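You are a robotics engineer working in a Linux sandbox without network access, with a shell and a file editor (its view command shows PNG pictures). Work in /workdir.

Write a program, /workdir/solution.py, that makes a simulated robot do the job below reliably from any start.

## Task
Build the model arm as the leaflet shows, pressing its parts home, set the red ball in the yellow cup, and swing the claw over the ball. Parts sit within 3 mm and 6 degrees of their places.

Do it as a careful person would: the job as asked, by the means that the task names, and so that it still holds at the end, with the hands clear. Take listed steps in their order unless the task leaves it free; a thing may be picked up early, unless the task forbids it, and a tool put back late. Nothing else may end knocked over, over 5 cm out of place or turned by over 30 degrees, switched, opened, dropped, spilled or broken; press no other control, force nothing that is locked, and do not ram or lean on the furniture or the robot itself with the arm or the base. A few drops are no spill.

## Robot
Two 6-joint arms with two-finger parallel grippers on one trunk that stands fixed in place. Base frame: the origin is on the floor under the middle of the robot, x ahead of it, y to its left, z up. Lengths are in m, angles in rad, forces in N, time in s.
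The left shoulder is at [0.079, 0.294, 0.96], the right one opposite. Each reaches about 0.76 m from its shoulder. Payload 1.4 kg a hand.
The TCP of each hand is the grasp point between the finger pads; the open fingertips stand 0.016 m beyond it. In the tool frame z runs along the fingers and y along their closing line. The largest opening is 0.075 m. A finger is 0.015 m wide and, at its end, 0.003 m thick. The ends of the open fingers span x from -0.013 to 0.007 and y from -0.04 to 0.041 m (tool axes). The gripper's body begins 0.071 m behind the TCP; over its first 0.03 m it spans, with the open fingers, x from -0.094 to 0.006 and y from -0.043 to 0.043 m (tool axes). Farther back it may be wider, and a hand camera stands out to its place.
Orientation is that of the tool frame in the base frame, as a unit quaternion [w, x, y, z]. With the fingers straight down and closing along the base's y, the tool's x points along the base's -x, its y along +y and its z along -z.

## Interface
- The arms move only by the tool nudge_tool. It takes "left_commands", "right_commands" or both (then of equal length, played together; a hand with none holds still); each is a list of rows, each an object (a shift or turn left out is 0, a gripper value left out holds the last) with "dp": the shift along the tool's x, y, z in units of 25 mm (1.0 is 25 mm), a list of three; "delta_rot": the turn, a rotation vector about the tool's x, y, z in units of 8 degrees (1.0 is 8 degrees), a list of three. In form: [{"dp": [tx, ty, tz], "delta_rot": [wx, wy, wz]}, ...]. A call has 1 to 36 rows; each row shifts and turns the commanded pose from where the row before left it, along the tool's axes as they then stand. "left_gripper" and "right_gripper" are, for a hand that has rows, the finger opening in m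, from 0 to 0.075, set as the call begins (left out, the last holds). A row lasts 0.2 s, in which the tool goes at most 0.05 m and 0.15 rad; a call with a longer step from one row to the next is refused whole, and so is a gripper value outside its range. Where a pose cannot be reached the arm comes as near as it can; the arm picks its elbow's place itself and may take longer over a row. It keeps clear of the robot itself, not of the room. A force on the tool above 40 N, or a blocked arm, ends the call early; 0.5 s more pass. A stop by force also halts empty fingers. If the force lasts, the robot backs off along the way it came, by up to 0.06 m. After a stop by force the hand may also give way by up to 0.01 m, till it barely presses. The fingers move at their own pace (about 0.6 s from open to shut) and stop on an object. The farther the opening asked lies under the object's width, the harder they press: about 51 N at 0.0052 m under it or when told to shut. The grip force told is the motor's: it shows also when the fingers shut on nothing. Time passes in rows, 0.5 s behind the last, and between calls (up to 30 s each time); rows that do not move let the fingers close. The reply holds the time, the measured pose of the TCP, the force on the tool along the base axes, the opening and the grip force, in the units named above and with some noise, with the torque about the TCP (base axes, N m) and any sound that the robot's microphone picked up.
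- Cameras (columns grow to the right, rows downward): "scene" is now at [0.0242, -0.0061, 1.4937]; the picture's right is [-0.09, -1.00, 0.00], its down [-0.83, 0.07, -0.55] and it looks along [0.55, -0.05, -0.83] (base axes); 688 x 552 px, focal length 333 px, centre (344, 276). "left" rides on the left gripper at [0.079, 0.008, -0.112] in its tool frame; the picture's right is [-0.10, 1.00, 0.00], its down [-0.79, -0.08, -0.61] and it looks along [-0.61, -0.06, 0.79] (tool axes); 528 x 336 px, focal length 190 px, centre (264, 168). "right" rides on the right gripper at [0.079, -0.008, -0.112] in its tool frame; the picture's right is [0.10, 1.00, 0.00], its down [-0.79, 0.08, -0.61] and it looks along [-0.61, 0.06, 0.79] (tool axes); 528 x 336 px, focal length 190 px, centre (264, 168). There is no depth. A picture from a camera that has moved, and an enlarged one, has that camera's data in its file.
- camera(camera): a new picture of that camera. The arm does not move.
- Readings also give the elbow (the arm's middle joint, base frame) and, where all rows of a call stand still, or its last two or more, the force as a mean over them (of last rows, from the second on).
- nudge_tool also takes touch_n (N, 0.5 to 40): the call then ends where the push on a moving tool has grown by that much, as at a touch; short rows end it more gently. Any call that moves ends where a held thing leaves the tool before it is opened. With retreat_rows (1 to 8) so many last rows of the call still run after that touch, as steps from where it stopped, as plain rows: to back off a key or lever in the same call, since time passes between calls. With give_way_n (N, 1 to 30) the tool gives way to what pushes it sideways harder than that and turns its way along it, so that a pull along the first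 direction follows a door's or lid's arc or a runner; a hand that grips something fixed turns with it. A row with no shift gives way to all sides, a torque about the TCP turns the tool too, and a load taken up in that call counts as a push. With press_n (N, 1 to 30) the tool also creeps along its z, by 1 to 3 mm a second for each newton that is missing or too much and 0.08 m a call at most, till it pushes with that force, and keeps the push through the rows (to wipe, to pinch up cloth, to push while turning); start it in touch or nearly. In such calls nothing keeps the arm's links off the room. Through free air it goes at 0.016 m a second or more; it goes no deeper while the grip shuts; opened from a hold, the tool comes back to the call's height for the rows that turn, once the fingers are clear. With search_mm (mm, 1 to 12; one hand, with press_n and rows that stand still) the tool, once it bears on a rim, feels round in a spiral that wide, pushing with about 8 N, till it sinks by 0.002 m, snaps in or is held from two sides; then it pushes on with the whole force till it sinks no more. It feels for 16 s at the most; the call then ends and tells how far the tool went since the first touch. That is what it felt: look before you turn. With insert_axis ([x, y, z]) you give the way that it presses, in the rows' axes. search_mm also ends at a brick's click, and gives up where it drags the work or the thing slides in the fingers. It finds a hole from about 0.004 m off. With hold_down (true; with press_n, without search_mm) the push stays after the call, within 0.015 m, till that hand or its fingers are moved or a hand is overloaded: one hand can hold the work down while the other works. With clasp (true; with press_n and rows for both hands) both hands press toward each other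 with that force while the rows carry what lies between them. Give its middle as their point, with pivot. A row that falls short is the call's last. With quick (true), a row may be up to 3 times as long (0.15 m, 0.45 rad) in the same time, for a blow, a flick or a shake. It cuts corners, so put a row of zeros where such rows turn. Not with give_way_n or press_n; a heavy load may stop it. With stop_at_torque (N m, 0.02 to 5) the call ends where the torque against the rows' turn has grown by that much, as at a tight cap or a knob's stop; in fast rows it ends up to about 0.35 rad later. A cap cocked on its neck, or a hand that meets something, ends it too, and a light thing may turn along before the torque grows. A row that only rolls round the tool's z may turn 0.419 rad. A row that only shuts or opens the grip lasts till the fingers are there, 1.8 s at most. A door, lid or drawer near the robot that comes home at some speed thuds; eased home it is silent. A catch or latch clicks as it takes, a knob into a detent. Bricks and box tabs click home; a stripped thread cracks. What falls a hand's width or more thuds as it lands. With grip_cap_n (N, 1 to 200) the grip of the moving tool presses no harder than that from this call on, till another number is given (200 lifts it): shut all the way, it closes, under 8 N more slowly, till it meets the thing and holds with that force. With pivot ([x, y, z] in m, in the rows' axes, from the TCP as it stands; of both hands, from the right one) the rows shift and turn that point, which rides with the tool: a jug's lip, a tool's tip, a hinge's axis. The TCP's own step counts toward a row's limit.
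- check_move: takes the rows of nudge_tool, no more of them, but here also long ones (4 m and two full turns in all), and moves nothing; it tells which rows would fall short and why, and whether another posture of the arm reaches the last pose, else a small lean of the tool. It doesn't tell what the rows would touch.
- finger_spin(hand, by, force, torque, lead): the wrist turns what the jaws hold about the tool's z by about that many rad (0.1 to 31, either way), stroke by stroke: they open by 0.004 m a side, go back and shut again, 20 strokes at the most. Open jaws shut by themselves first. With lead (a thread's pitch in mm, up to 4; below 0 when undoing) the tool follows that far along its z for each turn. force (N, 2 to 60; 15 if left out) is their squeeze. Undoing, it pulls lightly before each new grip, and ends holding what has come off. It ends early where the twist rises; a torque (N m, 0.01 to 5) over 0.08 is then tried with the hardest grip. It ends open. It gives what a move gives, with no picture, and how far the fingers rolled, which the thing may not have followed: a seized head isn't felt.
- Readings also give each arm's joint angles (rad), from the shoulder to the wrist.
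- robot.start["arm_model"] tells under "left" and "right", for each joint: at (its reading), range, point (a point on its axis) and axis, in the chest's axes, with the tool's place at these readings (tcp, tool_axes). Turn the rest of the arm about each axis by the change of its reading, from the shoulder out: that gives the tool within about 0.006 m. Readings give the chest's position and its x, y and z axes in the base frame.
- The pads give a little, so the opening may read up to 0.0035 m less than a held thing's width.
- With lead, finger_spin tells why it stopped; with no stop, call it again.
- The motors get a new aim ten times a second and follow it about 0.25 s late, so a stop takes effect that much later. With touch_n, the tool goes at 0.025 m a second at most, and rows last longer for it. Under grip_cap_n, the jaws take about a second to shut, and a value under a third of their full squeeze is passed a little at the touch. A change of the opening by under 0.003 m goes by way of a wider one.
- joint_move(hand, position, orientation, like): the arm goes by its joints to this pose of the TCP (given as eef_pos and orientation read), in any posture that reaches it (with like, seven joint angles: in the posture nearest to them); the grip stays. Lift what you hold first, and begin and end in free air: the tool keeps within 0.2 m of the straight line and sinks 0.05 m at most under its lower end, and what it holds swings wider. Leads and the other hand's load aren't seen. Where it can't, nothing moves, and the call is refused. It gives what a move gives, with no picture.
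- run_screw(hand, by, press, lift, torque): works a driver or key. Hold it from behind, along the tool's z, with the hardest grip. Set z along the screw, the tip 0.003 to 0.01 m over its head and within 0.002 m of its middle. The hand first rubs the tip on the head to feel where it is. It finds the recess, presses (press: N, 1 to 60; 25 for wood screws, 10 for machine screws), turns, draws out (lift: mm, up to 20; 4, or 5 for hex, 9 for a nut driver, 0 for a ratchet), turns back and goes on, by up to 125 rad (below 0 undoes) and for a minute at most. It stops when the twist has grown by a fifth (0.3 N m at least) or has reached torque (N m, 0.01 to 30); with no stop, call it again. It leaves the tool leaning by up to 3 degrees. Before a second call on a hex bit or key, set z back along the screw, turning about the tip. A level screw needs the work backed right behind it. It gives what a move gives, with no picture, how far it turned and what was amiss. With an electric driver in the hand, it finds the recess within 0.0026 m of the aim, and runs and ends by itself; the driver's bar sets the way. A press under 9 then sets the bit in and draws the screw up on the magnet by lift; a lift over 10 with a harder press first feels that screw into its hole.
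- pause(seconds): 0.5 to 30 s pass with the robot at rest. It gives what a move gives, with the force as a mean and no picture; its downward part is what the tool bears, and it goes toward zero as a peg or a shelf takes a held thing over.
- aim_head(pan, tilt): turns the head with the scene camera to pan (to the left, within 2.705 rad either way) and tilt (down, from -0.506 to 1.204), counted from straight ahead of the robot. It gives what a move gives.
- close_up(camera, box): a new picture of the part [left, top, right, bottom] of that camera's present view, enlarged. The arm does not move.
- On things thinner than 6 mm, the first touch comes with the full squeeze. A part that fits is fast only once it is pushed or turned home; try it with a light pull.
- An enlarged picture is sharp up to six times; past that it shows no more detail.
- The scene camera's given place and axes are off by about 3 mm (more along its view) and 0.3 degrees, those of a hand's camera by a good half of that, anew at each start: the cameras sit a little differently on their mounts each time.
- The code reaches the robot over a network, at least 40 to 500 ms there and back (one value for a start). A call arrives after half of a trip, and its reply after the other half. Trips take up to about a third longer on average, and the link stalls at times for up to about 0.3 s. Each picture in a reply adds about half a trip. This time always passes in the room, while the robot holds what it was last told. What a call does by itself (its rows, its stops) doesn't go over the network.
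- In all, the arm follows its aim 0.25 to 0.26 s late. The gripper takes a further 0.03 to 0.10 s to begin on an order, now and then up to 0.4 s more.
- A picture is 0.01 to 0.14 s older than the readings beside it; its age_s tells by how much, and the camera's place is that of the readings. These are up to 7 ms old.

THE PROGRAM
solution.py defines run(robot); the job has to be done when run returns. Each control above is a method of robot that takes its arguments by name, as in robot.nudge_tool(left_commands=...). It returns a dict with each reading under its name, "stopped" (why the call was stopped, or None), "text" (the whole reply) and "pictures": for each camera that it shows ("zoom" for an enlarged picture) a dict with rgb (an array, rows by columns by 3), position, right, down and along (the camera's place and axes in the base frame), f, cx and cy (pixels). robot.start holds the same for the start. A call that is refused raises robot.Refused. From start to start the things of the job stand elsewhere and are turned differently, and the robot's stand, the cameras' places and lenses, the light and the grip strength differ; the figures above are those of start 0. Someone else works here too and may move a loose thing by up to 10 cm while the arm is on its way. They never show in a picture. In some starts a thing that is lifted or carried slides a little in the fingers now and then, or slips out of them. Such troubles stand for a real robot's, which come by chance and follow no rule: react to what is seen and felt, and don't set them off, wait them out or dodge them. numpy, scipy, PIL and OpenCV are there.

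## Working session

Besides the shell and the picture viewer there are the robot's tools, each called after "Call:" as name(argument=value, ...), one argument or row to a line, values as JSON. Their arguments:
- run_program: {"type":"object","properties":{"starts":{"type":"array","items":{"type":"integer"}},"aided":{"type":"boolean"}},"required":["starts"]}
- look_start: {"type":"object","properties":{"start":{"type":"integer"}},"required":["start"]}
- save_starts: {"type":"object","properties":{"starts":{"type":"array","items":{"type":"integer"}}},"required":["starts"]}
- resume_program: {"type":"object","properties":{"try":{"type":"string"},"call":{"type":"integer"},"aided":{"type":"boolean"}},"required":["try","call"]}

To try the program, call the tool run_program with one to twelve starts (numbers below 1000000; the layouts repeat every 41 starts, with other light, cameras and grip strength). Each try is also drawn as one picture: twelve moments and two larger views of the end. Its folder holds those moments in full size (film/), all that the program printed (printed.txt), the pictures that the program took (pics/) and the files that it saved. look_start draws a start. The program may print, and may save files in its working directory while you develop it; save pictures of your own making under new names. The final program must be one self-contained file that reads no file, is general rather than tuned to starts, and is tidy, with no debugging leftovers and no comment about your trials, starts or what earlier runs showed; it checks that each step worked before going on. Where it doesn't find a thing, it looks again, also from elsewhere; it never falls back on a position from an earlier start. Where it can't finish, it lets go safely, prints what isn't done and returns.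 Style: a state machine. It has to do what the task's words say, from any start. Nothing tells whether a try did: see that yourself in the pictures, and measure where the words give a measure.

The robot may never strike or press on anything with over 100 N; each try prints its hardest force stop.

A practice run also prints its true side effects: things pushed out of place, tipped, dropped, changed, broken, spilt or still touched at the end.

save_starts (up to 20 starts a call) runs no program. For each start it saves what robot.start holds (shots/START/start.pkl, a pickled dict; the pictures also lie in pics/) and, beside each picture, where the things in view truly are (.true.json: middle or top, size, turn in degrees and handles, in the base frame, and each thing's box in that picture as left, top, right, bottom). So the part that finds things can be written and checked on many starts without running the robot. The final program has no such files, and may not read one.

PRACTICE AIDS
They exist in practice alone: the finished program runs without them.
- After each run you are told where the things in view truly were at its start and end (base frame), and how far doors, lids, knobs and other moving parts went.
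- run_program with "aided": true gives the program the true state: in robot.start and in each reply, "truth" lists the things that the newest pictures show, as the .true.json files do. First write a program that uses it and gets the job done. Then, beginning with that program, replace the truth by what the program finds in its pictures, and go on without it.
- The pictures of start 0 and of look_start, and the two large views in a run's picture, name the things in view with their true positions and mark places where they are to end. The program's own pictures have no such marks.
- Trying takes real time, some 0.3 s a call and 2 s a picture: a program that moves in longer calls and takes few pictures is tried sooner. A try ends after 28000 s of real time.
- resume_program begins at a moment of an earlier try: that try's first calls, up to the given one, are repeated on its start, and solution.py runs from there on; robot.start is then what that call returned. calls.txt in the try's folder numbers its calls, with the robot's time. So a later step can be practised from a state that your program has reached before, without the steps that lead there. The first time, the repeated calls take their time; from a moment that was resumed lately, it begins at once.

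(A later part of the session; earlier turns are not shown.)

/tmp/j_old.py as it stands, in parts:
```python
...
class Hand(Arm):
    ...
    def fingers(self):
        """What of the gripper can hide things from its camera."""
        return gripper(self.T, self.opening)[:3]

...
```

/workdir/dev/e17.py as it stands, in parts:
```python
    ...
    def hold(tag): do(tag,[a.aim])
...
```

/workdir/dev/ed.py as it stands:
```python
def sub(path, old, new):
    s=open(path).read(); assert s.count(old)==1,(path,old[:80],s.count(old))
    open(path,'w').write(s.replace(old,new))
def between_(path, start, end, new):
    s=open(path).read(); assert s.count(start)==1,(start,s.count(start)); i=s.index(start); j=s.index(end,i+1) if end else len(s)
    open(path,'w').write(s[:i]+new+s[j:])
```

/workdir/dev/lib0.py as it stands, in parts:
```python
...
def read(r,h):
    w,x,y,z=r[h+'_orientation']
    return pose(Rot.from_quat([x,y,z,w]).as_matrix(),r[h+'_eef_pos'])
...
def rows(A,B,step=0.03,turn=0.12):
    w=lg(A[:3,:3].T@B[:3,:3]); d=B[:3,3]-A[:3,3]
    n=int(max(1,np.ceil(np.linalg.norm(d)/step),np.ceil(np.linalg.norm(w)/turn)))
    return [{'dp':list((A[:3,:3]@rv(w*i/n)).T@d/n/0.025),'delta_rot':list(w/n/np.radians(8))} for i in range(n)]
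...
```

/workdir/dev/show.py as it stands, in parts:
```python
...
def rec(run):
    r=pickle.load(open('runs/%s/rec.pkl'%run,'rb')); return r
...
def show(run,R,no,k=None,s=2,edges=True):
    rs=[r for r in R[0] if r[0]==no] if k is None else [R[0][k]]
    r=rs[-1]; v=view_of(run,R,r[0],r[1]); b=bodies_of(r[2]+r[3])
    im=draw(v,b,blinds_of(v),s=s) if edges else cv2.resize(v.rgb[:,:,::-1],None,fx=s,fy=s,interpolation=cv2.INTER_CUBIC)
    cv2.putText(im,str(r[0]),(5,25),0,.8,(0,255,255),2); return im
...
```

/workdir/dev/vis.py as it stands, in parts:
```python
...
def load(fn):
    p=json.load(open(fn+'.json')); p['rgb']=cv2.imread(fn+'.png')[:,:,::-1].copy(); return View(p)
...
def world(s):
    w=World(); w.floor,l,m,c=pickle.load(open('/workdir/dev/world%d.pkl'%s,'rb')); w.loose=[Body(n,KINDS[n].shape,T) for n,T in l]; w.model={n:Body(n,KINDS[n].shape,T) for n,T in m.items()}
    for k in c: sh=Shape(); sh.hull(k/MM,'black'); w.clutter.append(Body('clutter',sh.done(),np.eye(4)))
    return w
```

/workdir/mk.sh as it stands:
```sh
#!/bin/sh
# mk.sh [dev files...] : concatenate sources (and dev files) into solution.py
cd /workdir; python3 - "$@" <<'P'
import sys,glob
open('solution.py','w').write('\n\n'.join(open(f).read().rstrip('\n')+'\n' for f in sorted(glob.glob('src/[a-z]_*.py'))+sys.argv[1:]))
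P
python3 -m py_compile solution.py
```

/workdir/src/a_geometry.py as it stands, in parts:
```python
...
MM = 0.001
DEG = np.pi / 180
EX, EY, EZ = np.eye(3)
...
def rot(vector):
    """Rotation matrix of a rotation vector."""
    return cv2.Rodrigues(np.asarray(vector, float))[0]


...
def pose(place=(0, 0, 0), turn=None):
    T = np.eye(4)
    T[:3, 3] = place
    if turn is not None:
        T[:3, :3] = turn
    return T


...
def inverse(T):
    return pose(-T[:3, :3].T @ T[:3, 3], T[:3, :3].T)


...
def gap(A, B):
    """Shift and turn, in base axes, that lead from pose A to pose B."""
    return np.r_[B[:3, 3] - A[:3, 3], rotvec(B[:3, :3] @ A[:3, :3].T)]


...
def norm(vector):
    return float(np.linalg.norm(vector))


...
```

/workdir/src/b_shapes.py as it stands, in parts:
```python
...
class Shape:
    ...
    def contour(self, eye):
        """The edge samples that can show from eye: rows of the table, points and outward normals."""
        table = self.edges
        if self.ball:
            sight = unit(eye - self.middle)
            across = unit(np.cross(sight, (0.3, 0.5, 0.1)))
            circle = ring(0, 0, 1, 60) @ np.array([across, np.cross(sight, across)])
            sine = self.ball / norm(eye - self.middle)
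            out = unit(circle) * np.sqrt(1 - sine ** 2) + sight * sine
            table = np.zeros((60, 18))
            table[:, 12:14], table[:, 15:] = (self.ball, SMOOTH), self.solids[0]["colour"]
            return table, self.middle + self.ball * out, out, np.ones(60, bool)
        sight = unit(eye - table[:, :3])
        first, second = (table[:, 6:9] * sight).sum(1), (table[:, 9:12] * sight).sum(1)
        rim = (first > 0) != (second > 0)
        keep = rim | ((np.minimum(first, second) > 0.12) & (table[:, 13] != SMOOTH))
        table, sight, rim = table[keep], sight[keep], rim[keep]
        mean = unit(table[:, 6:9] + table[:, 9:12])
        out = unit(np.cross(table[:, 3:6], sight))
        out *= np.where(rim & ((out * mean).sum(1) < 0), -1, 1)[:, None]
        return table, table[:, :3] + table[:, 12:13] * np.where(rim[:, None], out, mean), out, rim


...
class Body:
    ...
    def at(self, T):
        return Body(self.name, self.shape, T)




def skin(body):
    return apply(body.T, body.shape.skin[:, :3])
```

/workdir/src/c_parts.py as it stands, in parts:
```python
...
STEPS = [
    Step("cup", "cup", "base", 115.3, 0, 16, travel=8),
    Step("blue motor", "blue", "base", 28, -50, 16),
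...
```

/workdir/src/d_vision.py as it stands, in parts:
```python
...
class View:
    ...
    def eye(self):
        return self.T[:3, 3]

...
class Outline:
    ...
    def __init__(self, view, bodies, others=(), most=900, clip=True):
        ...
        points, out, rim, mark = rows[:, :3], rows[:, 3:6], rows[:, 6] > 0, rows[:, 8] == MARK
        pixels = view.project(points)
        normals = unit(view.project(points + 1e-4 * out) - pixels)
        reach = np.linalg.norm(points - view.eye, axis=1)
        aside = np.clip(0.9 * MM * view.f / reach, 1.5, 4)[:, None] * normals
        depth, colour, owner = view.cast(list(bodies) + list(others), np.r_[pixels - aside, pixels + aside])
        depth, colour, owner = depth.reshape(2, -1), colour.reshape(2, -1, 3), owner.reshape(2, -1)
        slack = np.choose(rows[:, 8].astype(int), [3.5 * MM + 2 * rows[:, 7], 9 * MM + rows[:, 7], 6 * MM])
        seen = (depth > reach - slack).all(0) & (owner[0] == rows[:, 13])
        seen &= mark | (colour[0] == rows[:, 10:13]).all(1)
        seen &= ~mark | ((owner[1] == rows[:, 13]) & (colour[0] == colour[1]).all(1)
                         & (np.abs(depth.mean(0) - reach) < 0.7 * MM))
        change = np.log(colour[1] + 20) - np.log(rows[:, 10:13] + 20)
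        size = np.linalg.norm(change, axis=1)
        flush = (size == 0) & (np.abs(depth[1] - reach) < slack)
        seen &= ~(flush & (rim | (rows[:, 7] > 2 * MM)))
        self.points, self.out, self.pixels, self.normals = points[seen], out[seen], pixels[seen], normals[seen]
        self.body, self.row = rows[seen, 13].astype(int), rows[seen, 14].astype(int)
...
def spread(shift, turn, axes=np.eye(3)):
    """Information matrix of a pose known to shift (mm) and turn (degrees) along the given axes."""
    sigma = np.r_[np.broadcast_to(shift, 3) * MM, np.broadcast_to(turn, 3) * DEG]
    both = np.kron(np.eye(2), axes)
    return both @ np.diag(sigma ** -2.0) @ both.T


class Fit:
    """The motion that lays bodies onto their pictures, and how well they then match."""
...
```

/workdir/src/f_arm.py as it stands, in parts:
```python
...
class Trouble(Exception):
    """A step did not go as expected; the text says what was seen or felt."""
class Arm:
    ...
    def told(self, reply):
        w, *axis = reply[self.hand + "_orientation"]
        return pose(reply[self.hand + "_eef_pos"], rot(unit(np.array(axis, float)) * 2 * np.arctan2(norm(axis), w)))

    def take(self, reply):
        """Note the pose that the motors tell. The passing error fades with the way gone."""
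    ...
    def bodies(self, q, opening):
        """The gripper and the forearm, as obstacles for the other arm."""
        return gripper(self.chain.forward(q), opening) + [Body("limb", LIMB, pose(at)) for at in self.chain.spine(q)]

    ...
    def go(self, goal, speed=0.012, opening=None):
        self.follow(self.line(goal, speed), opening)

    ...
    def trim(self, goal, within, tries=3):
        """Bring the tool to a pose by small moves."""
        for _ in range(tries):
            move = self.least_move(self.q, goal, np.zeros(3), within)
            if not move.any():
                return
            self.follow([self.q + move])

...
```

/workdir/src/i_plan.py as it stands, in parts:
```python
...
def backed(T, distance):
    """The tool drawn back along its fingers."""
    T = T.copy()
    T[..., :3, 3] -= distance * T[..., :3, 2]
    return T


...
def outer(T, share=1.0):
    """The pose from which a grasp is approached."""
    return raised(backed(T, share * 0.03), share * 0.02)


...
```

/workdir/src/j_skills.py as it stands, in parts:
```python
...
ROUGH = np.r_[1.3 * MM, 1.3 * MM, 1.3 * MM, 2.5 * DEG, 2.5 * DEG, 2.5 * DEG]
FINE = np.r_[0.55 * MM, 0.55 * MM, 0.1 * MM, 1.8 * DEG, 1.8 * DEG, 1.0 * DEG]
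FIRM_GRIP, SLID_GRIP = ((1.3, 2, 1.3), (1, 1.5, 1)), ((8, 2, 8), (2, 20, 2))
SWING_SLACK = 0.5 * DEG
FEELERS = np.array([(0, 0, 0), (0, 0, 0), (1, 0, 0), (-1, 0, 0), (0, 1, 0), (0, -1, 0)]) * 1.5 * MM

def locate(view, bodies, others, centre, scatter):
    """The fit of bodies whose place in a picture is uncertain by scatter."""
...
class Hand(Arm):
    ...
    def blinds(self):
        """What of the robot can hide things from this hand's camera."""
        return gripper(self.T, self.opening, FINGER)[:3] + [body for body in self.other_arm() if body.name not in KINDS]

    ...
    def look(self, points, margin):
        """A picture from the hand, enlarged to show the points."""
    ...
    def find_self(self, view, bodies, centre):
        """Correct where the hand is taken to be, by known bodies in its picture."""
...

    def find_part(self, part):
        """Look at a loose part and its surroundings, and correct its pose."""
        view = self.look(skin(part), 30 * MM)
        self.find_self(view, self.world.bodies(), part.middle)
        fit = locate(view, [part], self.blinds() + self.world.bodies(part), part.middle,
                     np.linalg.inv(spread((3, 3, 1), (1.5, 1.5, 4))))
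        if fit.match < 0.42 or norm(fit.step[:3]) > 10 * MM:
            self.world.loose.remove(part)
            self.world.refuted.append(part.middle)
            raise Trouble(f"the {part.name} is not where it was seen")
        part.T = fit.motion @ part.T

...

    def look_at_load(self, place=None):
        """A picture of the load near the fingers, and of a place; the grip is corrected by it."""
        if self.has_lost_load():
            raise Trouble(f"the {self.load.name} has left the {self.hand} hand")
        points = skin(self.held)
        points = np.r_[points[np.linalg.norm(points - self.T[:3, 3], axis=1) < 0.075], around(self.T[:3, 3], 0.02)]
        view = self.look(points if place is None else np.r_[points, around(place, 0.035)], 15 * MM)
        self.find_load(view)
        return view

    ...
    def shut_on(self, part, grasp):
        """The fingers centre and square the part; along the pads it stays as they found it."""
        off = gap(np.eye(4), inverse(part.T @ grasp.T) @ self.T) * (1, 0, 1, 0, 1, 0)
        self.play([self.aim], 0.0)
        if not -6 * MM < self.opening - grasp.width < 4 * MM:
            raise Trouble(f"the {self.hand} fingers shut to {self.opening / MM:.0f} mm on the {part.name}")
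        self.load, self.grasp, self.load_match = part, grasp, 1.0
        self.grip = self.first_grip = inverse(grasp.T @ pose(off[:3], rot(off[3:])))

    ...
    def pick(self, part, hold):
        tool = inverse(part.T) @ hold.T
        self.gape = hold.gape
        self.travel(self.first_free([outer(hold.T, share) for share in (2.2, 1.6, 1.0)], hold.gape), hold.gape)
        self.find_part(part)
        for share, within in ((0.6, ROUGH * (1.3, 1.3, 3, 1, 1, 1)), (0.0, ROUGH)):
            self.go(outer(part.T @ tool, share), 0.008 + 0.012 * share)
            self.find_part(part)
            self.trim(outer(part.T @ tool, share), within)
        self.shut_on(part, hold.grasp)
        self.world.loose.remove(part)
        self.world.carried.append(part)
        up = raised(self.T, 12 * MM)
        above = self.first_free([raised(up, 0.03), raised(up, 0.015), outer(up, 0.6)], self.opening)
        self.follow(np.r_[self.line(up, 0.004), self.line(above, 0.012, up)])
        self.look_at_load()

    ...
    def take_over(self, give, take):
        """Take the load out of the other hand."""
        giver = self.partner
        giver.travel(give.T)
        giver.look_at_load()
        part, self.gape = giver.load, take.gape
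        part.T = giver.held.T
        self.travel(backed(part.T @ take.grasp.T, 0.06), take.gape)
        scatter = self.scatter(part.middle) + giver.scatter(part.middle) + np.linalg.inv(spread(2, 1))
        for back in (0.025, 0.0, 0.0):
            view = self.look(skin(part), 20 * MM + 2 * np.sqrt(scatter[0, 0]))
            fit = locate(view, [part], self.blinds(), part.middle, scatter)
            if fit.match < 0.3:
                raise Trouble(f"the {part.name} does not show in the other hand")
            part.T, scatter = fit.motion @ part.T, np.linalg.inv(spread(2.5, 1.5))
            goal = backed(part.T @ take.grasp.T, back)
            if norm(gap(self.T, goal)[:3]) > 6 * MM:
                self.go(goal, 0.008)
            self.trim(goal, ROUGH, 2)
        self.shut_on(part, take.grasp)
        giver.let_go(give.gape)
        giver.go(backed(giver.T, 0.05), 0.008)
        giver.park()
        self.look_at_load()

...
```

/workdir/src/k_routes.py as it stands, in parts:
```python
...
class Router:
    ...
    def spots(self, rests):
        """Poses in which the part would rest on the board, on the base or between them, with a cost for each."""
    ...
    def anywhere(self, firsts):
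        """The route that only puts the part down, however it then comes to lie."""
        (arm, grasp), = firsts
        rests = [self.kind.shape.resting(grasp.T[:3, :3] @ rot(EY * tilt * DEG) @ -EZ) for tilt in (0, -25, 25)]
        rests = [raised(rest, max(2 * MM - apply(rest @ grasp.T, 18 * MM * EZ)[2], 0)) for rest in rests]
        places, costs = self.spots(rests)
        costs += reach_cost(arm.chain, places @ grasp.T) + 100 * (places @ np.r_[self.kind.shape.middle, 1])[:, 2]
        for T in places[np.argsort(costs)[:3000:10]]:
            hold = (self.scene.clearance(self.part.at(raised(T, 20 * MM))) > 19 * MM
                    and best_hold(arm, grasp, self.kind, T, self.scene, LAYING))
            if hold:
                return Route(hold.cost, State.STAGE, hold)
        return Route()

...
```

View /tmp/m.png

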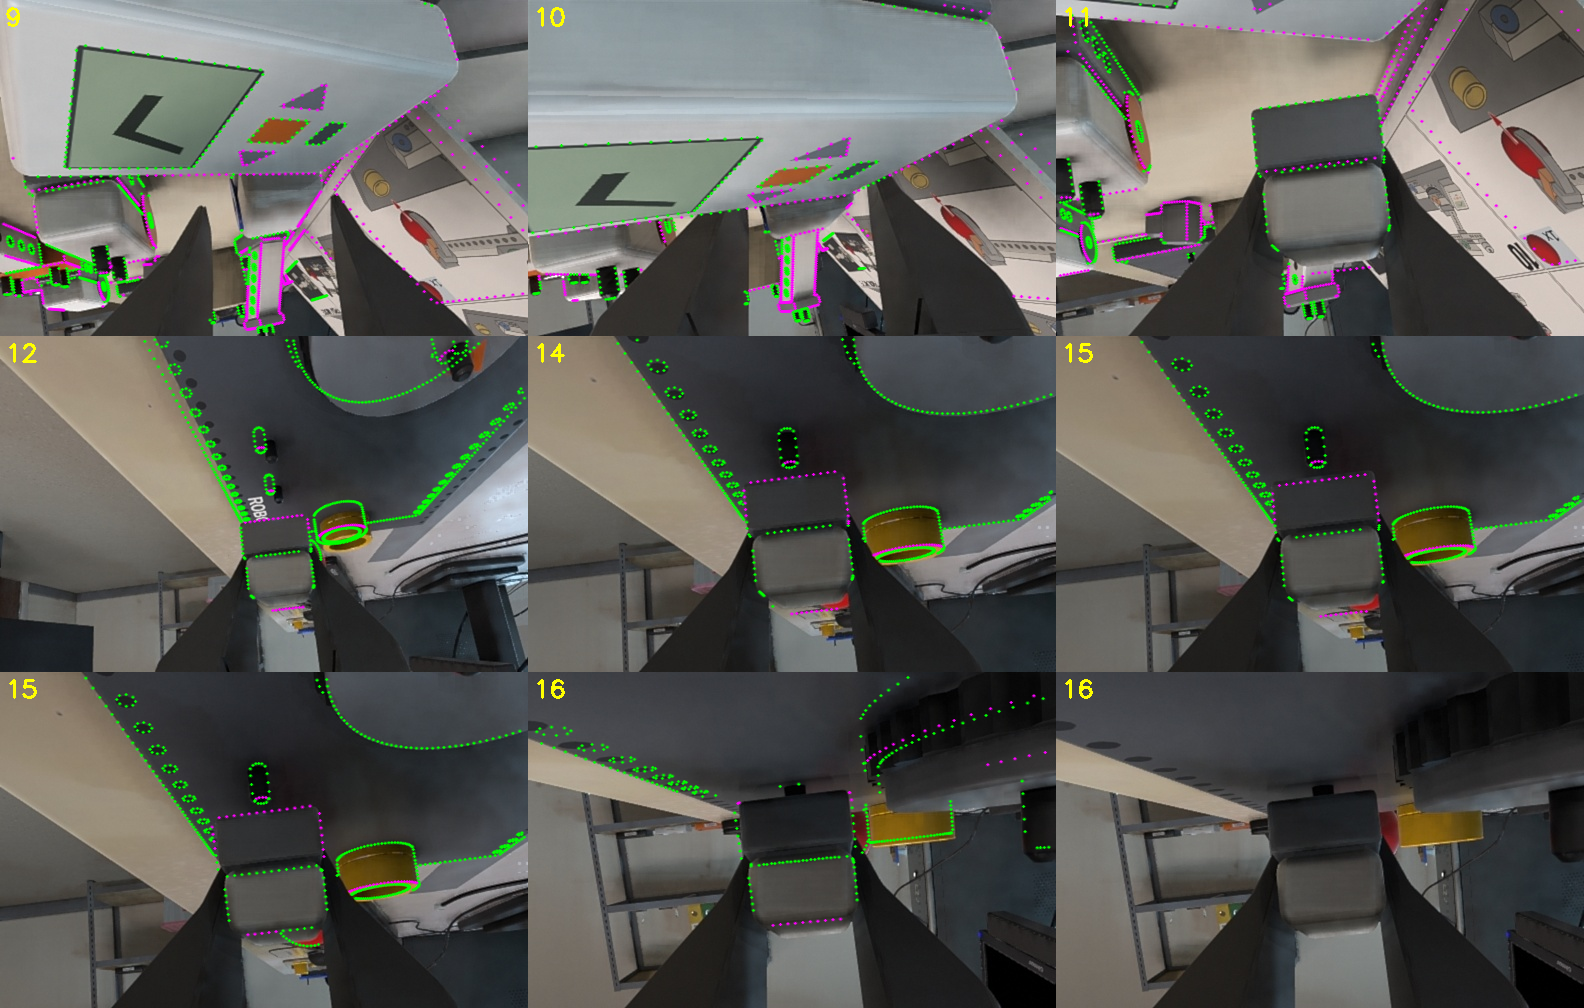

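```bash
cd /workdir
python3 - <<'P'
exec(open('dev/ed.py').read())
f='src/j_skills.py'
sub(f,'FIRM_GRIP, SLID_GRIP = ((1.3, 2, 1.3), (1, 1.5, 1)), ((8, 2, 8), (2, 20, 2))\n','')
between_(f,'    def find_part(self, part):','    def look_at_load(','''    def find_part(self, part, known=False):
        """Look at a loose part and its surroundings, and correct its pose: little, if it is known from close by."""
        view = self.look(skin(part), 30 * MM)
        self.find_self(view, self.world.bodies(), part.middle)
        others = self.blinds() + self.world.bodies(part)
        fit = Fit([view], [part], others, part.middle, spread((1.2, 1.2, 0.7), (0.7, 0.7, 1.2)), (12, 7, 4, 3))
        if not known or fit.match < 0.42:
            free = locate(view, [part], others, part.middle, np.linalg.inv(spread((3, 3, 1), (1.5, 1.5, 4))))
            fit = free if free.match > fit.match + 0.03 or (free.count > 100 and free.match > 0.7) else fit
        if fit.match < 0.42 or norm(fit.step[:3]) > 10 * MM:
            self.world.loose.remove(part)
            self.world.refuted.append(part.middle)
            raise Trouble(f"the {part.name} is not where it was seen")
        part.T = fit.motion @ part.T

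    def find_load(self, view):
        """Correct how the load lies in the fingers. That it has slid, and more so turned, needs good evidence."""
        T, others = self.T, self.blinds() + self.world.bodies()

        def fitted(grip, shift, turn, start=np.zeros(6)):
            held = self.load.at(T @ grip)
            fit = Fit([view], [held], others, T[:3, 3], spread((shift, 2, shift), (1, turn, 1), T[:3, :3]),
                      (12, 7, 4, 3), np.r_[T[:3, :3] @ start[:3], T[:3, :3] @ start[3:]])
            return fit.match, inverse(T) @ fit.motion @ held.T

        match, self.grip = fitted(self.first_grip, 1.3, 1.5, gap(np.eye(4), self.grip @ inverse(self.first_grip)))
        needed, before = match + 0.14, self.grip
        for turn, x, z in SLIDES if match < min(0.6, self.load_match - 0.1) else ():
            if needed + abs(turn) < 0.95:
                slid, grip = fitted(pose((x, 0, z), rot(EY * turn)) @ before, 4, 3)
                if slid > max(needed + abs(turn), 0.45):
                    match, needed, self.grip, self.first_grip = slid, slid - abs(turn) + 0.03, grip, grip
        self.load_match = match
        if match < 0.25:
            raise Trouble(f"the {self.load.name} does not show in the {self.hand} hand")

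''')
sub(f,'SWING_SLACK = 0.5 * DEG\n','''SLIDES = list(itertools.product(np.array([0, -6, 6, -13, 13, -21, 21, -30, 30]) * DEG, (0, -5 * MM, 5 * MM),
                                (0, 5 * MM, 10 * MM)))
SWING_SLACK = 0.5 * DEG
''')
sub(f,'''            self.find_part(part)
            self.trim(outer(part.T @ tool, share), within)
        self.shut_on(part, hold.grasp)''','''            self.find_part(part, known=True)
            self.trim(outer(part.T @ tool, share), within)
        self.shut_on(part, hold.grasp)''')
sub(f,'''        off = gap(np.eye(4), inverse(part.T @ grasp.T) @ self.T) * (1, 0, 1, 0, 1, 0)
''','''        off = gap(np.eye(4), inverse(part.T @ grasp.T) @ self.T) * (1, 0, 1, 0, 1, 0)
        if norm(off[:3]) > 8 * MM:
            raise Trouble(f"the {self.hand} hand stays {norm(off[:3]) / MM:.0f} mm short of the {part.name}")
''')
between_(f,'''        for back in (0.025, 0.0, 0.0):''','''        self.shut_on(part, take.grasp)''','''        for back in (0.04, 0.018, 0.0, 0.0):
            view = self.look(skin(part), 20 * MM + 2 * np.sqrt(scatter[0, 0]))
            fit = locate(view, [part], self.blinds(), part.middle, scatter)
            if fit.match < 0.35:
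                raise Trouble(f"the {part.name} does not show in the other hand")
            part.T = fit.motion @ part.T
            scatter = np.linalg.inv(spread(2, 1.2)) + (scatter if fit.match < 0.6 else np.linalg.inv(fit.information))
            goal = backed(part.T @ take.grasp.T, back)
            if norm(gap(self.T, goal)[:3]) > 6 * MM:
                self.go(goal, 0.008)
            if back < 0.03:
                self.trim(goal, ROUGH, 2)
            if norm(gap(self.T, goal)[:3]) > 12 * MM:
                raise Trouble(f"the {self.hand} hand is held up on its way to the {part.name}")
''')
sub('src/c_parts.py','115.3, 0, 16, travel=8)','115.3, 0, 16, travel=9)')
sub('src/k_routes.py','''        places, costs = self.spots(rests)
        costs +=''','''        places, costs = self.spots(rests + self.kind.rests[:self.kind.steady])
        costs +=''')
P
sed -i 's/^CAP=260/CAP=520/' dev/trace.py; ./mk.sh dev/trace.py; cat > /tmp/x.py <<'E'
exec(open('dev/show.py').read().split("if __name__")[0])
R=rec('018_start4')
cv2.imwrite('/tmp/m.png',np.hstack([show('018_start4',R,None,69,1.5),show('018_start4',R,None,64,1.5)]))
E
python3 /tmp/x.py
```

```text
(no output)
```

View /tmp/m.png

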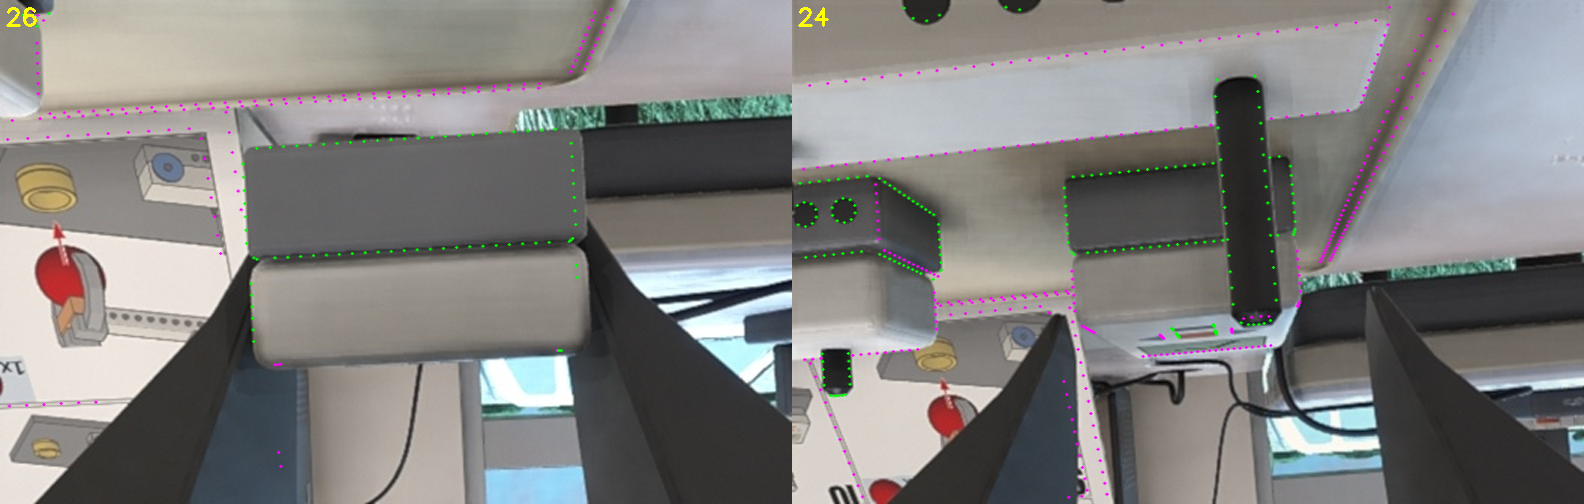

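```bash
cd /workdir; python3 - <<'P'
exec(open('dev/ed.py').read())
sub('src/d_vision.py','''        seen = (depth > reach - slack).all(0) & (owner[0] == rows[:, 13])
''','''        seen = (depth[1] > reach - slack) & (rim | (depth[0] > reach - slack)) & (owner[0] == rows[:, 13])
''')
P
cat > /tmp/x.py <<'E'
exec(open('dev/show.py').read().split("if __name__")[0])
R=rec('018_start4'); R9=rec('018_start9')
cv2.imwrite('/tmp/m.png',np.hstack([show('018_start4',R,None,69,1.2),show('018_start9',R9,None,40,1.2)]))
E
python3 /tmp/x.py; ./mk.sh dev/trace.py
```

```text
(no output)
```

View /tmp/m.png

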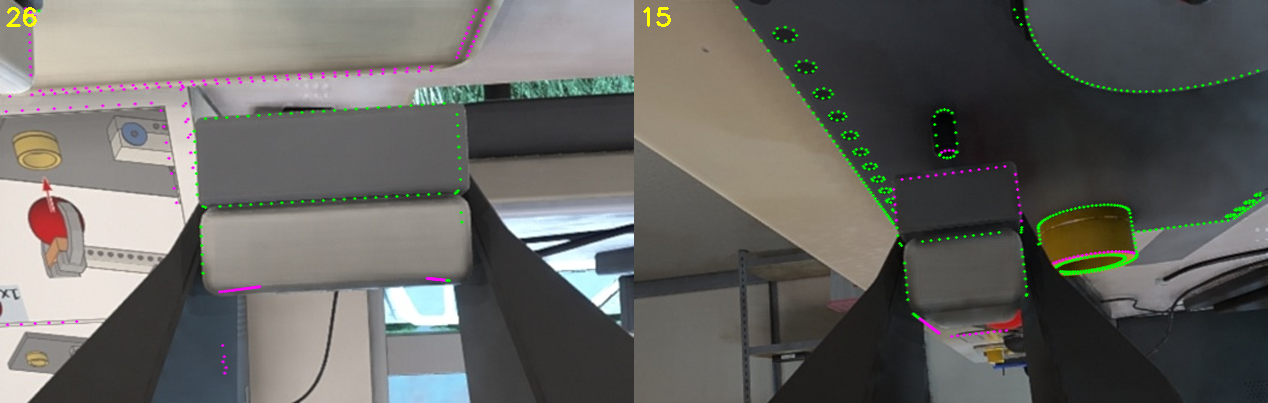

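```bash
cd /workdir; python3 - <<'P'
exec(open('dev/ed.py').read())
sub('src/b_shapes.py','''        table, sight, rim = table[keep], sight[keep], rim[keep]
''','''        keep &= 1 - (table[:, 3:6] * sight).sum(1) ** 2 > (0.6 * (np.arange(len(keep)) * 0.618 % 1)) ** 2
        table, sight, rim = table[keep], sight[keep], rim[keep]
''')
P
./mk.sh dev/trace.py; cp -r src bak/src020
```

```text
(no output)
```

Call:
run_program(
  starts=[1,4,5,8,9,10],
)

```text
start 1: the program ran to its end; ended at 883 s after 520 calls; force stops 0; side effects: arm jaw0 is still touched; picture: runs/020_start1/film.png
truly, at the start (base frame, m): arm base middle [0.522, -0.425, 0.753], turned -2.0 degrees; counterweight middle [0.516, -0.082, 0.75], turned -72.0 degrees; claw jaw middle [0.42, -0.072, 0.756], turned -175.0 degrees; counterweight middle [0.529, -0.214, 0.745], turned -162.0 degrees; claw jaw middle [0.514, -0.292, 0.751], turned 6.0 degrees; red ball middle [0.463, -0.566, 0.766], turned -107.0 degrees; arm controller middle [0.525, 0.18, 0.761], turned -90.0 degrees; blue-hub motor middle [0.562, 0.018, 0.761], turned -69.0 degrees; ball cup middle [0.495, 0.005, 0.755], turned -90.0 degrees; orange-hub motor middle [0.49, 0.092, 0.766], turned -90.0 degrees; slanted strut middle [0.367, 0.069, 0.782], turned 89.0 degrees; boom middle [0.426, 0.102, 0.767], turned -90.0 degrees; green-hub motor middle [0.43, -0.234, 0.756], turned 168.0 degrees; turntable middle [0.477, -0.424, 0.766], turned to 0.0 degrees (shut 0.0, open 100.0); main keyboard grave key middle [0.459, -0.646, 0.757], slid to -0.0 (shut 0.0, open 0.004); main keyboard first control key middle [0.387, -0.669, 0.757], slid to -0.0 (shut 0.0, open 0.004)
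truly, at the end (base frame, m): arm base middle [0.522, -0.425, 0.753], turned -2.0 degrees; counterweight middle [0.461, -0.442, 0.908], turned -103.0 degrees; claw jaw middle [0.556, -0.28, 0.884], turned 52.0 degrees; counterweight middle [0.461, -0.442, 0.897], turned 165.0 degrees; claw jaw middle [0.489, -0.326, 0.751], turned -66.0 degrees; red ball middle [0.463, -0.566, 0.766], turned -107.0 degrees; arm controller middle [0.403, -0.421, 0.772], turned -2.0 degrees; blue-hub motor middle [0.548, -0.476, 0.772], turned -2.0 degrees; ball cup middle [0.637, -0.43, 0.766], turned -150.0 degrees; orange-hub motor middle [0.477, -0.424, 0.789], turned 52.0 degrees; slanted strut middle [0.482, -0.417, 0.843], turned 51.0 degrees; boom middle [0.518, -0.372, 0.897], turned 51.0 degrees; green-hub motor middle [0.505, -0.388, 0.907], turned 52.0 degrees; turntable middle [0.477, -0.424, 0.766], turned to 1.1 degrees (shut 0.0, open 100.0); arm leaflet middle [0.695, -0.082, 0.873], turned -90.0 degrees; spare mouse middle [0.757, -0.382, 0.758], turned -174.0 degrees
truly, parts that move: turntable turns from 0 (shut) to 100 (open) degrees: 0 at the start, 0 to 1.1 on the way, 1.1 at the end; main keyboard grave key slides from 0 (shut) to 4 (open) mm: -0 at the start, -0 to -0 on the way, -0 at the end; main keyboard first control key slides from 0 (shut) to 4 (open) mm: -0 at the start, -0 to -0 on the way, -0 at the end; main keyboard first system key slides from 0 (shut) to 4 (open) mm: -0 at the start, -0 to -0 on the way, -0 at the end; main keyboard first shift key slides from 0 (shut) to 4 (open) mm: -0 at the start, -0 to -0 on the way, -0 at the end; spare mouse second button slides from 0 (shut) to 1 (open) mm: -0 at the start, -0 to -0 on the way, -0 at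 the end; spare mouse wheel turns from 0 (shut) to 360 (open) degrees: -0 at the start, -0 to -0 on the way, -0 at the end; main keyboard escape key slides from 0 (shut) to 4 (open) mm: -0 at the start, -0 to -0 on the way, -0 at the end
The cup is in place.
Trouble: the right arm was stopped: stopped in row 13 (right hand): the held thing left the tool; the commanded pose is now the measured one.
The blue motor is in place.
The controller is in place.
The orange motor is in place.
The strut is in place.
The boom is in place.
The lower counterweight is in place.
Trouble: the weight is not where it was seen.
The upper counterweight is in place.
The green motor is in place.
capped at 520
calls 521, time 883, cpu 179

start 4: the program ran to its end; ended at 828 s after 407 calls; force stops 0; side effects: none; picture: runs/020_start4/film.png
truly, at the start (base frame, m): arm base middle [0.509, -0.244, 0.753], turned 89.0 degrees; counterweight middle [0.403, 0.084, 0.745], turned 144.0 degrees; claw jaw middle [0.602, -0.022, 0.779], turned -90.0 degrees; counterweight middle [0.474, -0.037, 0.75], turned -90.0 degrees; claw jaw middle [0.55, -0.022, 0.779], turned 90.0 degrees; red ball middle [0.563, -0.464, 0.766], turned -112.0 degrees; arm controller middle [0.575, 0.28, 0.761], turned -90.0 degrees; blue-hub motor middle [0.602, 0.213, 0.761], turned 26.0 degrees; ball cup middle [0.545, 0.105, 0.755], turned -90.0 degrees; orange-hub motor middle [0.54, 0.192, 0.766], turned -90.0 degrees; slanted strut middle [0.607, 0.087, 0.787], turned 105.0 degrees; boom middle [0.476, 0.202, 0.767], turned -90.0 degrees; green-hub motor middle [0.472, 0.037, 0.761], turned -90.0 degrees; turntable middle [0.509, -0.289, 0.766], turned to 0.0 degrees (shut 0.0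, open 100.0); arm parts board middle [0.54, 0.13, 0.774], turned -90.0 degrees
truly, at the end (base frame, m): arm base middle [0.509, -0.245, 0.753], turned 89.0 degrees; counterweight middle [0.403, 0.084, 0.745], turned 144.0 degrees; claw jaw middle [0.61, -0.052, 0.779], turned -90.0 degrees; counterweight middle [0.482, -0.066, 0.75], turned -90.0 degrees; claw jaw middle [0.558, -0.052, 0.779], turned 90.0 degrees; red ball middle [0.563, -0.464, 0.766], turned -112.0 degrees; arm controller middle [0.508, -0.364, 0.772], turned 90.0 degrees; blue-hub motor middle [0.56, -0.217, 0.772], turned 88.0 degrees; ball cup middle [0.511, -0.13, 0.766], turned -121.0 degrees; orange-hub motor middle [0.509, -0.29, 0.789], turned 144.0 degrees; slanted strut middle [0.502, -0.285, 0.843], turned 144.0 degrees; boom middle [0.484, 0.172, 0.767], turned -90.0 degrees; green-hub motor middle [0.48, 0.008, 0.761], turned -90.0 degrees; main keyboard first control key middle [0.437, -0.569, 0.757], slid to -0.0 (shut 0.0, open 0.004); main keyboard first system key middle [0.443, -0.592, 0.757], slid to -0.0 (shut 0.0, open 0.004); main keyboard first alt key middle [0.45, -0.615, 0.757], slid to -0.0 (shut 0.0, open 0.004)
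truly, parts that move: turntable turns from 0 (shut) to 100 (open) degrees: 0 at the start, 0 to 0 on the way, 0 at the end; main keyboard first control key slides from 0 (shut) to 4 (open) mm: -0 at the start, -0 to -0 on the way, -0 at the end; main keyboard first system key slides from 0 (shut) to 4 (open) mm: -0 at the start, -0 to -0 on the way, -0 at the end; main keyboard first shift key slides from 0 (shut) to 4 (open) mm: -0 at the start, -0 to -0 on the way, -0 at the end; main keyboard first alt key slides from 0 (shut) to 4 (open) mm: -0 at the start, -0 to -0 on the way, -0 at the end; spare mouse second button slides from 0 (shut) to 1 (open) mm: -0 at the start, -0 to -0 on the way, -0 at the end; main keyboard escape key slides from 0 (shut) to 4 (open) mm: -0 at the start, -0 to -0 on the way, -0 at the end; main keyboard grave key slides from 0 (shut) to 4 (open) mm: -0 at the start, -0 to -0 on the way, -0 at the end
The cup is in place.
The blue motor is in place.
Trouble: the right camera does not show things where they were seen.
Trouble: the right camera does not show things where they were seen.
Trouble: the right camera does not show things where they were seen.
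The controller is in place.
The orange motor is in place.
The strut is in place.
Trouble: there is no way to bring the boom to its place.
Trouble: there is no way to bring the boom to its place.
Trouble: there is no way to bring the boom to its place.
Trouble: there is no way to bring the boom to its place.
Trouble: there is no way to bring the boom to its place.
Trouble: there is no way to bring the boom to its place.
Trouble: there is no way to bring the boom to its place.
Trouble: there is no way to bring the boom to its place.
Trouble: there is no way to bring the boom to its place.
Not done: boom, lower counterweight, upper counterweight, green motor, left jaw, right jaw, ball, swinging the claw.
calls 407, time 712, cpu 366

start 5: the program ran to its end; ended at 950 s after 520 calls; force stops 0; side effects: red ball is still touched; picture: runs/020_start5/film.png
truly, at the start (base frame, m): arm base middle [0.435, -0.2, 0.753], turned -90.0 degrees; counterweight middle [0.562, 0.356, 0.745], turned -103.0 degrees; claw jaw middle [0.561, -0.317, 0.751], turned -27.0 degrees; counterweight middle [0.455, 0.08, 0.75], turned 148.0 degrees; claw jaw middle [0.303, -0.068, 0.748], turned -6.0 degrees; red ball middle [0.471, -0.4, 0.766], turned -107.0 degrees; arm controller middle [0.475, 0.33, 0.761], turned -90.0 degrees; blue-hub motor middle [0.506, 0.242, 0.761], turned -90.0 degrees; ball cup middle [0.445, 0.155, 0.755], turned -90.0 degrees; orange-hub motor middle [0.44, 0.242, 0.766], turned -90.0 degrees; slanted strut middle [0.508, 0.147, 0.787], turned -90.0 degrees; boom middle [0.376, 0.252, 0.767], turned -90.0 degrees; green-hub motor middle [0.372, 0.053, 0.761], turned 121.0 degrees; turntable middle [0.435, -0.155, 0.766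], turned to 0.0 degrees (shut 0.0, open 100.0); arm parts board middle [0.44, 0.18, 0.774], turned -90.0 degrees; arm leaflet middle [0.645, 0.068, 0.873], turned -90.0 degrees
truly, at the end (base frame, m): arm base middle [0.435, -0.2, 0.753], turned -90.0 degrees; counterweight middle [0.414, -0.141, 0.908], turned -164.0 degrees; claw jaw middle [0.58, -0.227, 0.873], turned -35.0 degrees; counterweight middle [0.414, -0.142, 0.897], turned 55.0 degrees; claw jaw middle [0.55, -0.27, 0.873], turned 145.0 degrees; red ball middle [0.434, -0.315, 0.8], turned -121.0 degrees; arm controller middle [0.435, -0.081, 0.772], turned -90.0 degrees; blue-hub motor middle [0.385, -0.228, 0.772], turned -91.0 degrees; ball cup middle [0.435, -0.315, 0.766], turned -141.0 degrees; orange-hub motor middle [0.435, -0.155, 0.789], turned -37.0 degrees; slanted strut middle [0.442, -0.16, 0.843], turned -37.0 degrees; boom middle [0.489, -0.194, 0.897], turned -35.0 degrees; green-hub motor middle [0.471, -0.182, 0.907], turned -36.0 degrees; turntable middle [0.435, -0.155, 0.766], turned to 0.6 degrees (shut 0.0, open 100.0); main keyboard escape key middle [0.435, -0.489, 0.757], slid to -0.0 (shut 0.0, open 0.004); main keyboard grave key middle [0.409, -0.496, 0.757], slid to -0.0 (shut 0.0, open 0.004)
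truly, parts that move: turntable turns from 0 (shut) to 100 (open) degrees: 0 at the start, 0 to 0.7 on the way, 0.6 at the end; main keyboard first control key slides from 0 (shut) to 4 (open) mm: -0 at the start, -0 to -0 on the way, -0 at the end; main keyboard first shift key slides from 0 (shut) to 4 (open) mm: -0 at the start, -0 to -0 on the way, -0 at the end; main keyboard letter a key slides from 0 (shut) to 4 (open) mm: -0 at the start, -0 to -0 on the way, -0 at the end; main keyboard first alt key slides from 0 (shut) to 4 (open) mm: -0 at the start, -0 to -0 on the way, -0 at the end; main keyboard first system key slides from 0 (shut) to 4 (open) mm: -0 at the start, -0 to -0 on the way, -0 at the end; main keyboard escape key slides from 0 (shut) to 4 (open) mm: -0 at the start, -0 to -0 on the way, -0 at the end; main keyboard grave key slides from 0 (shut) to 4 (open) mm: -0 at the start, -0 to -0 on the way, -0 at the end
The cup is in place.
The blue motor is in place.
The controller is in place.
The orange motor is in place.
The strut is in place.
The boom is in place.
The lower counterweight is in place.
The upper counterweight is in place.
The green motor is in place.
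The left jaw is in place.
The right jaw is in place.
capped at 520
calls 521, time 949, cpu 150

start 8: the program ran to its end; ended at 887 s after 520 calls; force stops 0; side effects: arm boom is still touched; picture: runs/020_start8/film.png
truly, at the start (base frame, m): arm base middle [0.465, -0.215, 0.753], turned -89.0 degrees; counterweight middle [0.367, 0.062, 0.745], turned 67.0 degrees; claw jaw middle [0.39, -0.027, 0.751], turned 94.0 degrees; counterweight middle [0.371, 0.244, 0.745], turned 132.0 degrees; claw jaw middle [0.657, -0.203, 0.751], turned 153.0 degrees; red ball middle [0.626, -0.36, 0.766], turned -113.0 degrees; arm controller middle [0.525, 0.33, 0.761], turned -90.0 degrees; blue-hub motor middle [0.556, 0.242, 0.761], turned -90.0 degrees; ball cup middle [0.546, 0.168, 0.755], turned 47.0 degrees; orange-hub motor middle [0.49, 0.242, 0.766], turned -90.0 degrees; slanted strut middle [0.491, 0.091, 0.787], turned -5.0 degrees; boom middle [0.426, 0.252, 0.767], turned -90.0 degrees; green-hub motor middle [0.472, 0.037, 0.761], turned -172.0 degrees; turntable middle [0.464, -0.17, 0.766], turned to 0.0 degrees (shut 0.0, open 100.0); arm parts board middle [0.49, 0.18, 0.774], turned -90.0 degrees; arm leaflet middle [0.695, 0.068, 0.873], turned -90.0 degrees
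truly, at the end (base frame, m): arm base middle [0.465, -0.215, 0.753], turned -89.0 degrees; counterweight middle [0.367, 0.062, 0.745], turned 67.0 degrees; claw jaw middle [0.39, -0.027, 0.751], turned 94.0 degrees; counterweight middle [0.371, 0.244, 0.745], turned 132.0 degrees; claw jaw middle [0.493, 0.184, 0.756], turned 114.0 degrees; red ball middle [0.626, -0.36, 0.766], turned -113.0 degrees; arm controller middle [0.462, -0.096, 0.772], turned -89.0 degrees; blue-hub motor middle [0.415, -0.244, 0.772], turned -89.0 degrees; ball cup middle [0.467, -0.33, 0.766], turned 18.0 degrees; orange-hub motor middle [0.464, -0.17, 0.789], turned -33.0 degrees; slanted strut middle [0.471, -0.175, 0.843], turned -34.0 degrees; boom middle [0.519, -0.207, 0.908], turned -34.0 degrees; green-hub motor middle [0.472, 0.037, 0.761], turned -172.0 degrees; turntable middle [0.464, -0.17, 0.766], turned to 0.0 degrees (shut 0.0, open 100.0); spare mouse second button middle [0.746, -0.26, 0.764], slid to -0.0 (shut 0.0, open 0.001); spare mouse middle [0.757, -0.232, 0.758], turned -174.0 degrees
truly, parts that move: turntable turns from 0 (shut) to 100 (open) degrees: 0 at the start, 0 to 0.3 on the way, 0 at the end; main keyboard first system key slides from 0 (shut) to 4 (open) mm: -0 at the start, -0 to -0 on the way, -0 at the end; main keyboard first alt key slides from 0 (shut) to 4 (open) mm: -0 at the start, -0 to -0 on the way, -0 at the end; main keyboard first control key slides from 0 (shut) to 4 (open) mm: -0 at the start, -0 to -0 on the way, -0 at the end; main keyboard escape key slides from 0 (shut) to 4 (open) mm: -0 at the start, -0 to -0 on the way, -0 at the end; main keyboard grave key slides from 0 (shut) to 4 (open) mm: -0 at the start, -0 to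 -0 on the way, -0 at the end; spare mouse second button slides from 0 (shut) to 1 (open) mm: -0 at the start, -0 to -0 on the way, -0 at the end; spare mouse wheel turns from 0 (shut) to 360 (open) degrees: -0 at the start, -0 to -0 on the way, -0 at the end
The cup is in place.
The blue motor is in place.
The controller is in place.
The orange motor is in place.
Trouble: the right fingers shut to 16 mm on the jaw.
The strut is in place.
Trouble: the boom does not go home.
capped at 520
calls 521, time 887, cpu 158

start 9: the program ran to its end; ended at 1261 s after 520 calls; force stops 0; side effects: arm boom on the floor; picture: runs/020_start9/film.png
truly, at the start (base frame, m): arm base middle [0.493, -0.16, 0.753], turned -89.0 degrees; counterweight middle [0.369, 0.082, 0.745], turned -106.0 degrees; claw jaw middle [0.654, -0.189, 0.751], turned 162.0 degrees; counterweight middle [0.37, 0.207, 0.745], turned -169.0 degrees; claw jaw middle [0.485, 0.078, 0.756], turned 26.0 degrees; red ball middle [0.459, -0.361, 0.766], turned -108.0 degrees; arm controller middle [0.539, 0.374, 0.761], turned 66.0 degrees; blue-hub motor middle [0.556, 0.292, 0.761], turned -90.0 degrees; ball cup middle [0.501, 0.183, 0.755], turned 10.0 degrees; orange-hub motor middle [0.49, 0.292, 0.766], turned -90.0 degrees; slanted strut middle [0.561, 0.124, 0.787], turned -112.0 degrees; boom middle [0.426, 0.302, 0.767], turned -90.0 degrees; green-hub motor middle [0.422, 0.137, 0.761], turned -90.0 degrees; arm parts board middle [0.49, 0.23, 0.774], turned -90.0 degrees; turntable middle [0.493, -0.115, 0.766], turned to 0.0 degrees (shut 0.0, open 100.0); link lead second plug middle [0.66, 0.364, 0.744], turned 163.0 degrees
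truly, at the end (base frame, m): arm base middle [0.493, -0.16, 0.753], turned -89.0 degrees; counterweight middle [0.369, 0.082, 0.745], turned -106.0 degrees; claw jaw middle [0.511, 0.167, 0.756], turned 115.0 degrees; counterweight middle [0.37, 0.207, 0.745], turned -169.0 degrees; claw jaw middle [0.485, 0.077, 0.756], turned 26.0 degrees; red ball middle [0.459, -0.361, 0.766], turned -108.0 degrees; arm controller middle [0.492, -0.041, 0.772], turned -90.0 degrees; blue-hub motor middle [0.444, -0.188, 0.772], turned -90.0 degrees; ball cup middle [0.495, -0.275, 0.766], turned -19.0 degrees; orange-hub motor middle [0.493, -0.115, 0.789], turned -34.0 degrees; slanted strut middle [0.5, -0.12, 0.843], turned -35.0 degrees; boom middle [0.45, 0.117, 0.017], turned -94.0 degrees; green-hub motor middle [0.422, 0.136, 0.761], turned -90.0 degrees; arm parts board middle [0.49, 0.229, 0.774], turned -90.0 degrees; arm leaflet middle [0.695, 0.118, 0.873], turned -90.0 degrees; turntable middle [0.493, -0.115, 0.766], turned to 0.0 degrees (shut 0.0, open 100.0)
truly, parts that move: turntable turns from 0 (shut) to 100 (open) degrees: 0 at the start, 0 to 0 on the way, 0 at the end; main keyboard first system key slides from 0 (shut) to 4 (open) mm: -0 at the start, -0 to -0 on the way, -0 at the end; main keyboard first control key slides from 0 (shut) to 4 (open) mm: -0 at the start, -0 to -0 on the way, -0 at the end; main keyboard letter x key slides from 0 (shut) to 4 (open) mm: -0 at the start, -0 to -0 on the way, -0 at the end; main keyboard first alt key slides from 0 (shut) to 4 (open) mm: -0 at the start, -0 to -0 on the way, -0 at the end; main keyboard space key slides from 0 (shut) to 4 (open) mm: -0 at the start, -0 to -0 on the way, -0 at the end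; main keyboard escape key slides from 0 (shut) to 4 (open) mm: -0 at the start, -0 to -0 on the way, -0 at the end; main keyboard grave key slides from 0 (shut) to 4 (open) mm: -0 at the start, -0 to -0 on the way, -0 at the end
The cup is in place.
The blue motor is in place.
Trouble: the left arm was stopped: stopped in row 10 (left hand): the held thing left the tool; the commanded pose is now the measured one.
The controller is in place.
The orange motor is in place.
The strut is in place.
Trouble: the right hand stays 15 mm short of the jaw.
Trouble: the left camera does not show things where they were seen.
Trouble: the strut does not show where it was.
Trouble: the strut does not show where it was.
Trouble: there is no way to bring the boom to its place.
Trouble: the boom is not where it was seen.
Trouble: the boom is not to be found.
Trouble: the boom is not to be found.
capped at 520
calls 521, time 1260, cpu 452

start 10: the program ran to its end; ended at 1096 s after 520 calls; force stops 0; side effects: none; picture: runs/020_start10/film.png
truly, at the start (base frame, m): arm base middle [0.534, -0.361, 0.753], turned -86.0 degrees; counterweight middle [0.425, -0.049, 0.745], turned -158.0 degrees; claw jaw middle [0.499, -0.178, 0.754], turned 90.0 degrees; counterweight middle [0.699, -0.403, 0.745], turned 23.0 degrees; claw jaw middle [0.605, -0.02, 0.756], turned -110.0 degrees; red ball middle [0.567, -0.567, 0.766], turned -89.0 degrees; arm controller middle [0.549, 0.177, 0.761], turned -176.0 degrees; blue-hub motor middle [0.606, 0.092, 0.761], turned -90.0 degrees; ball cup middle [0.537, 0.002, 0.755], turned -118.0 degrees; orange-hub motor middle [0.548, 0.083, 0.766], turned -107.0 degrees; slanted strut middle [0.663, 0.174, 0.782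], turned 71.0 degrees; boom middle [0.476, 0.102, 0.767], turned -90.0 degrees; green-hub motor middle [0.472, -0.063, 0.761], turned -90.0 degrees; turntable middle [0.531, -0.316, 0.766], turned to 0.0 degrees (shut 0.0, open 100.0); arm parts board middle [0.54, 0.03, 0.774], turned -90.0 degrees
truly, at the end (base frame, m): arm base middle [0.534, -0.361, 0.753], turned -86.0 degrees; counterweight middle [0.509, -0.304, 0.897], turned -169.0 degrees; claw jaw middle [0.499, -0.178, 0.754], turned 90.0 degrees; counterweight middle [0.509, -0.303, 0.908], turned 22.0 degrees; claw jaw middle [0.605, -0.02, 0.756], turned -110.0 degrees; red ball middle [0.567, -0.567, 0.766], turned -89.0 degrees; arm controller middle [0.526, -0.242, 0.772], turned -87.0 degrees; blue-hub motor middle [0.486, -0.392, 0.772], turned -87.0 degrees; ball cup middle [0.542, -0.475, 0.766], turned -166.0 degrees; orange-hub motor middle [0.531, -0.316, 0.789], turned -31.0 degrees; slanted strut middle [0.539, -0.32, 0.843], turned -31.0 degrees; boom middle [0.588, -0.349, 0.897], turned -30.0 degrees; green-hub motor middle [0.472, -0.063, 0.761], turned -90.0 degrees; turntable middle [0.531, -0.316, 0.766], turned to 0.2 degrees (shut 0.0, open 100.0); arm leaflet middle [0.745, -0.082, 0.873], turned -90.0 degrees; spare mouse second button middle [0.796, -0.41, 0.764], slid to -0.0 (shut 0.0, open 0.001)
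truly, parts that move: turntable turns from 0 (shut) to 100 (open) degrees: 0 at the start, 0 to 0.4 on the way, 0.2 at the end; main keyboard first control key slides from 0 (shut) to 4 (open) mm: -0 at the start, -0 to -0 on the way, -0 at the end; main keyboard first system key slides from 0 (shut) to 4 (open) mm: -0 at the start, -0 to -0 on the way, -0 at the end; main keyboard first shift key slides from 0 (shut) to 4 (open) mm: -0 at the start, -0 to -0 on the way, -0 at the end; main keyboard escape key slides from 0 (shut) to 4 (open) mm: -0 at the start, -0 to -0 on the way, -0 at the end; main keyboard grave key slides from 0 (shut) to 4 (open) mm: -0 at the start, -0 to -0 on the way, -0 at the end; spare mouse second button slides from 0 (shut) to 1 (open) mm: -0 at the start, -0 to -0 on the way, -0 at the end; spare mouse wheel turns from 0 (shut) to 360 (open) degrees: -0 at the start, -0 to -0 on the way, -0 at the end
The cup is in place.
The blue motor is in place.
The controller is in place.
Trouble: the right fingers shut to 65 mm on the orange.
Trouble: the right fingers shut to 65 mm on the orange.
Trouble: the right fingers shut to 65 mm on the orange.
Trouble: the right fingers shut to 65 mm on the orange.
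The orange motor is in place.
The strut is in place.
The boom is in place.
The lower counterweight is in place.
capped at 520
calls 521, time 1095, cpu 169
```

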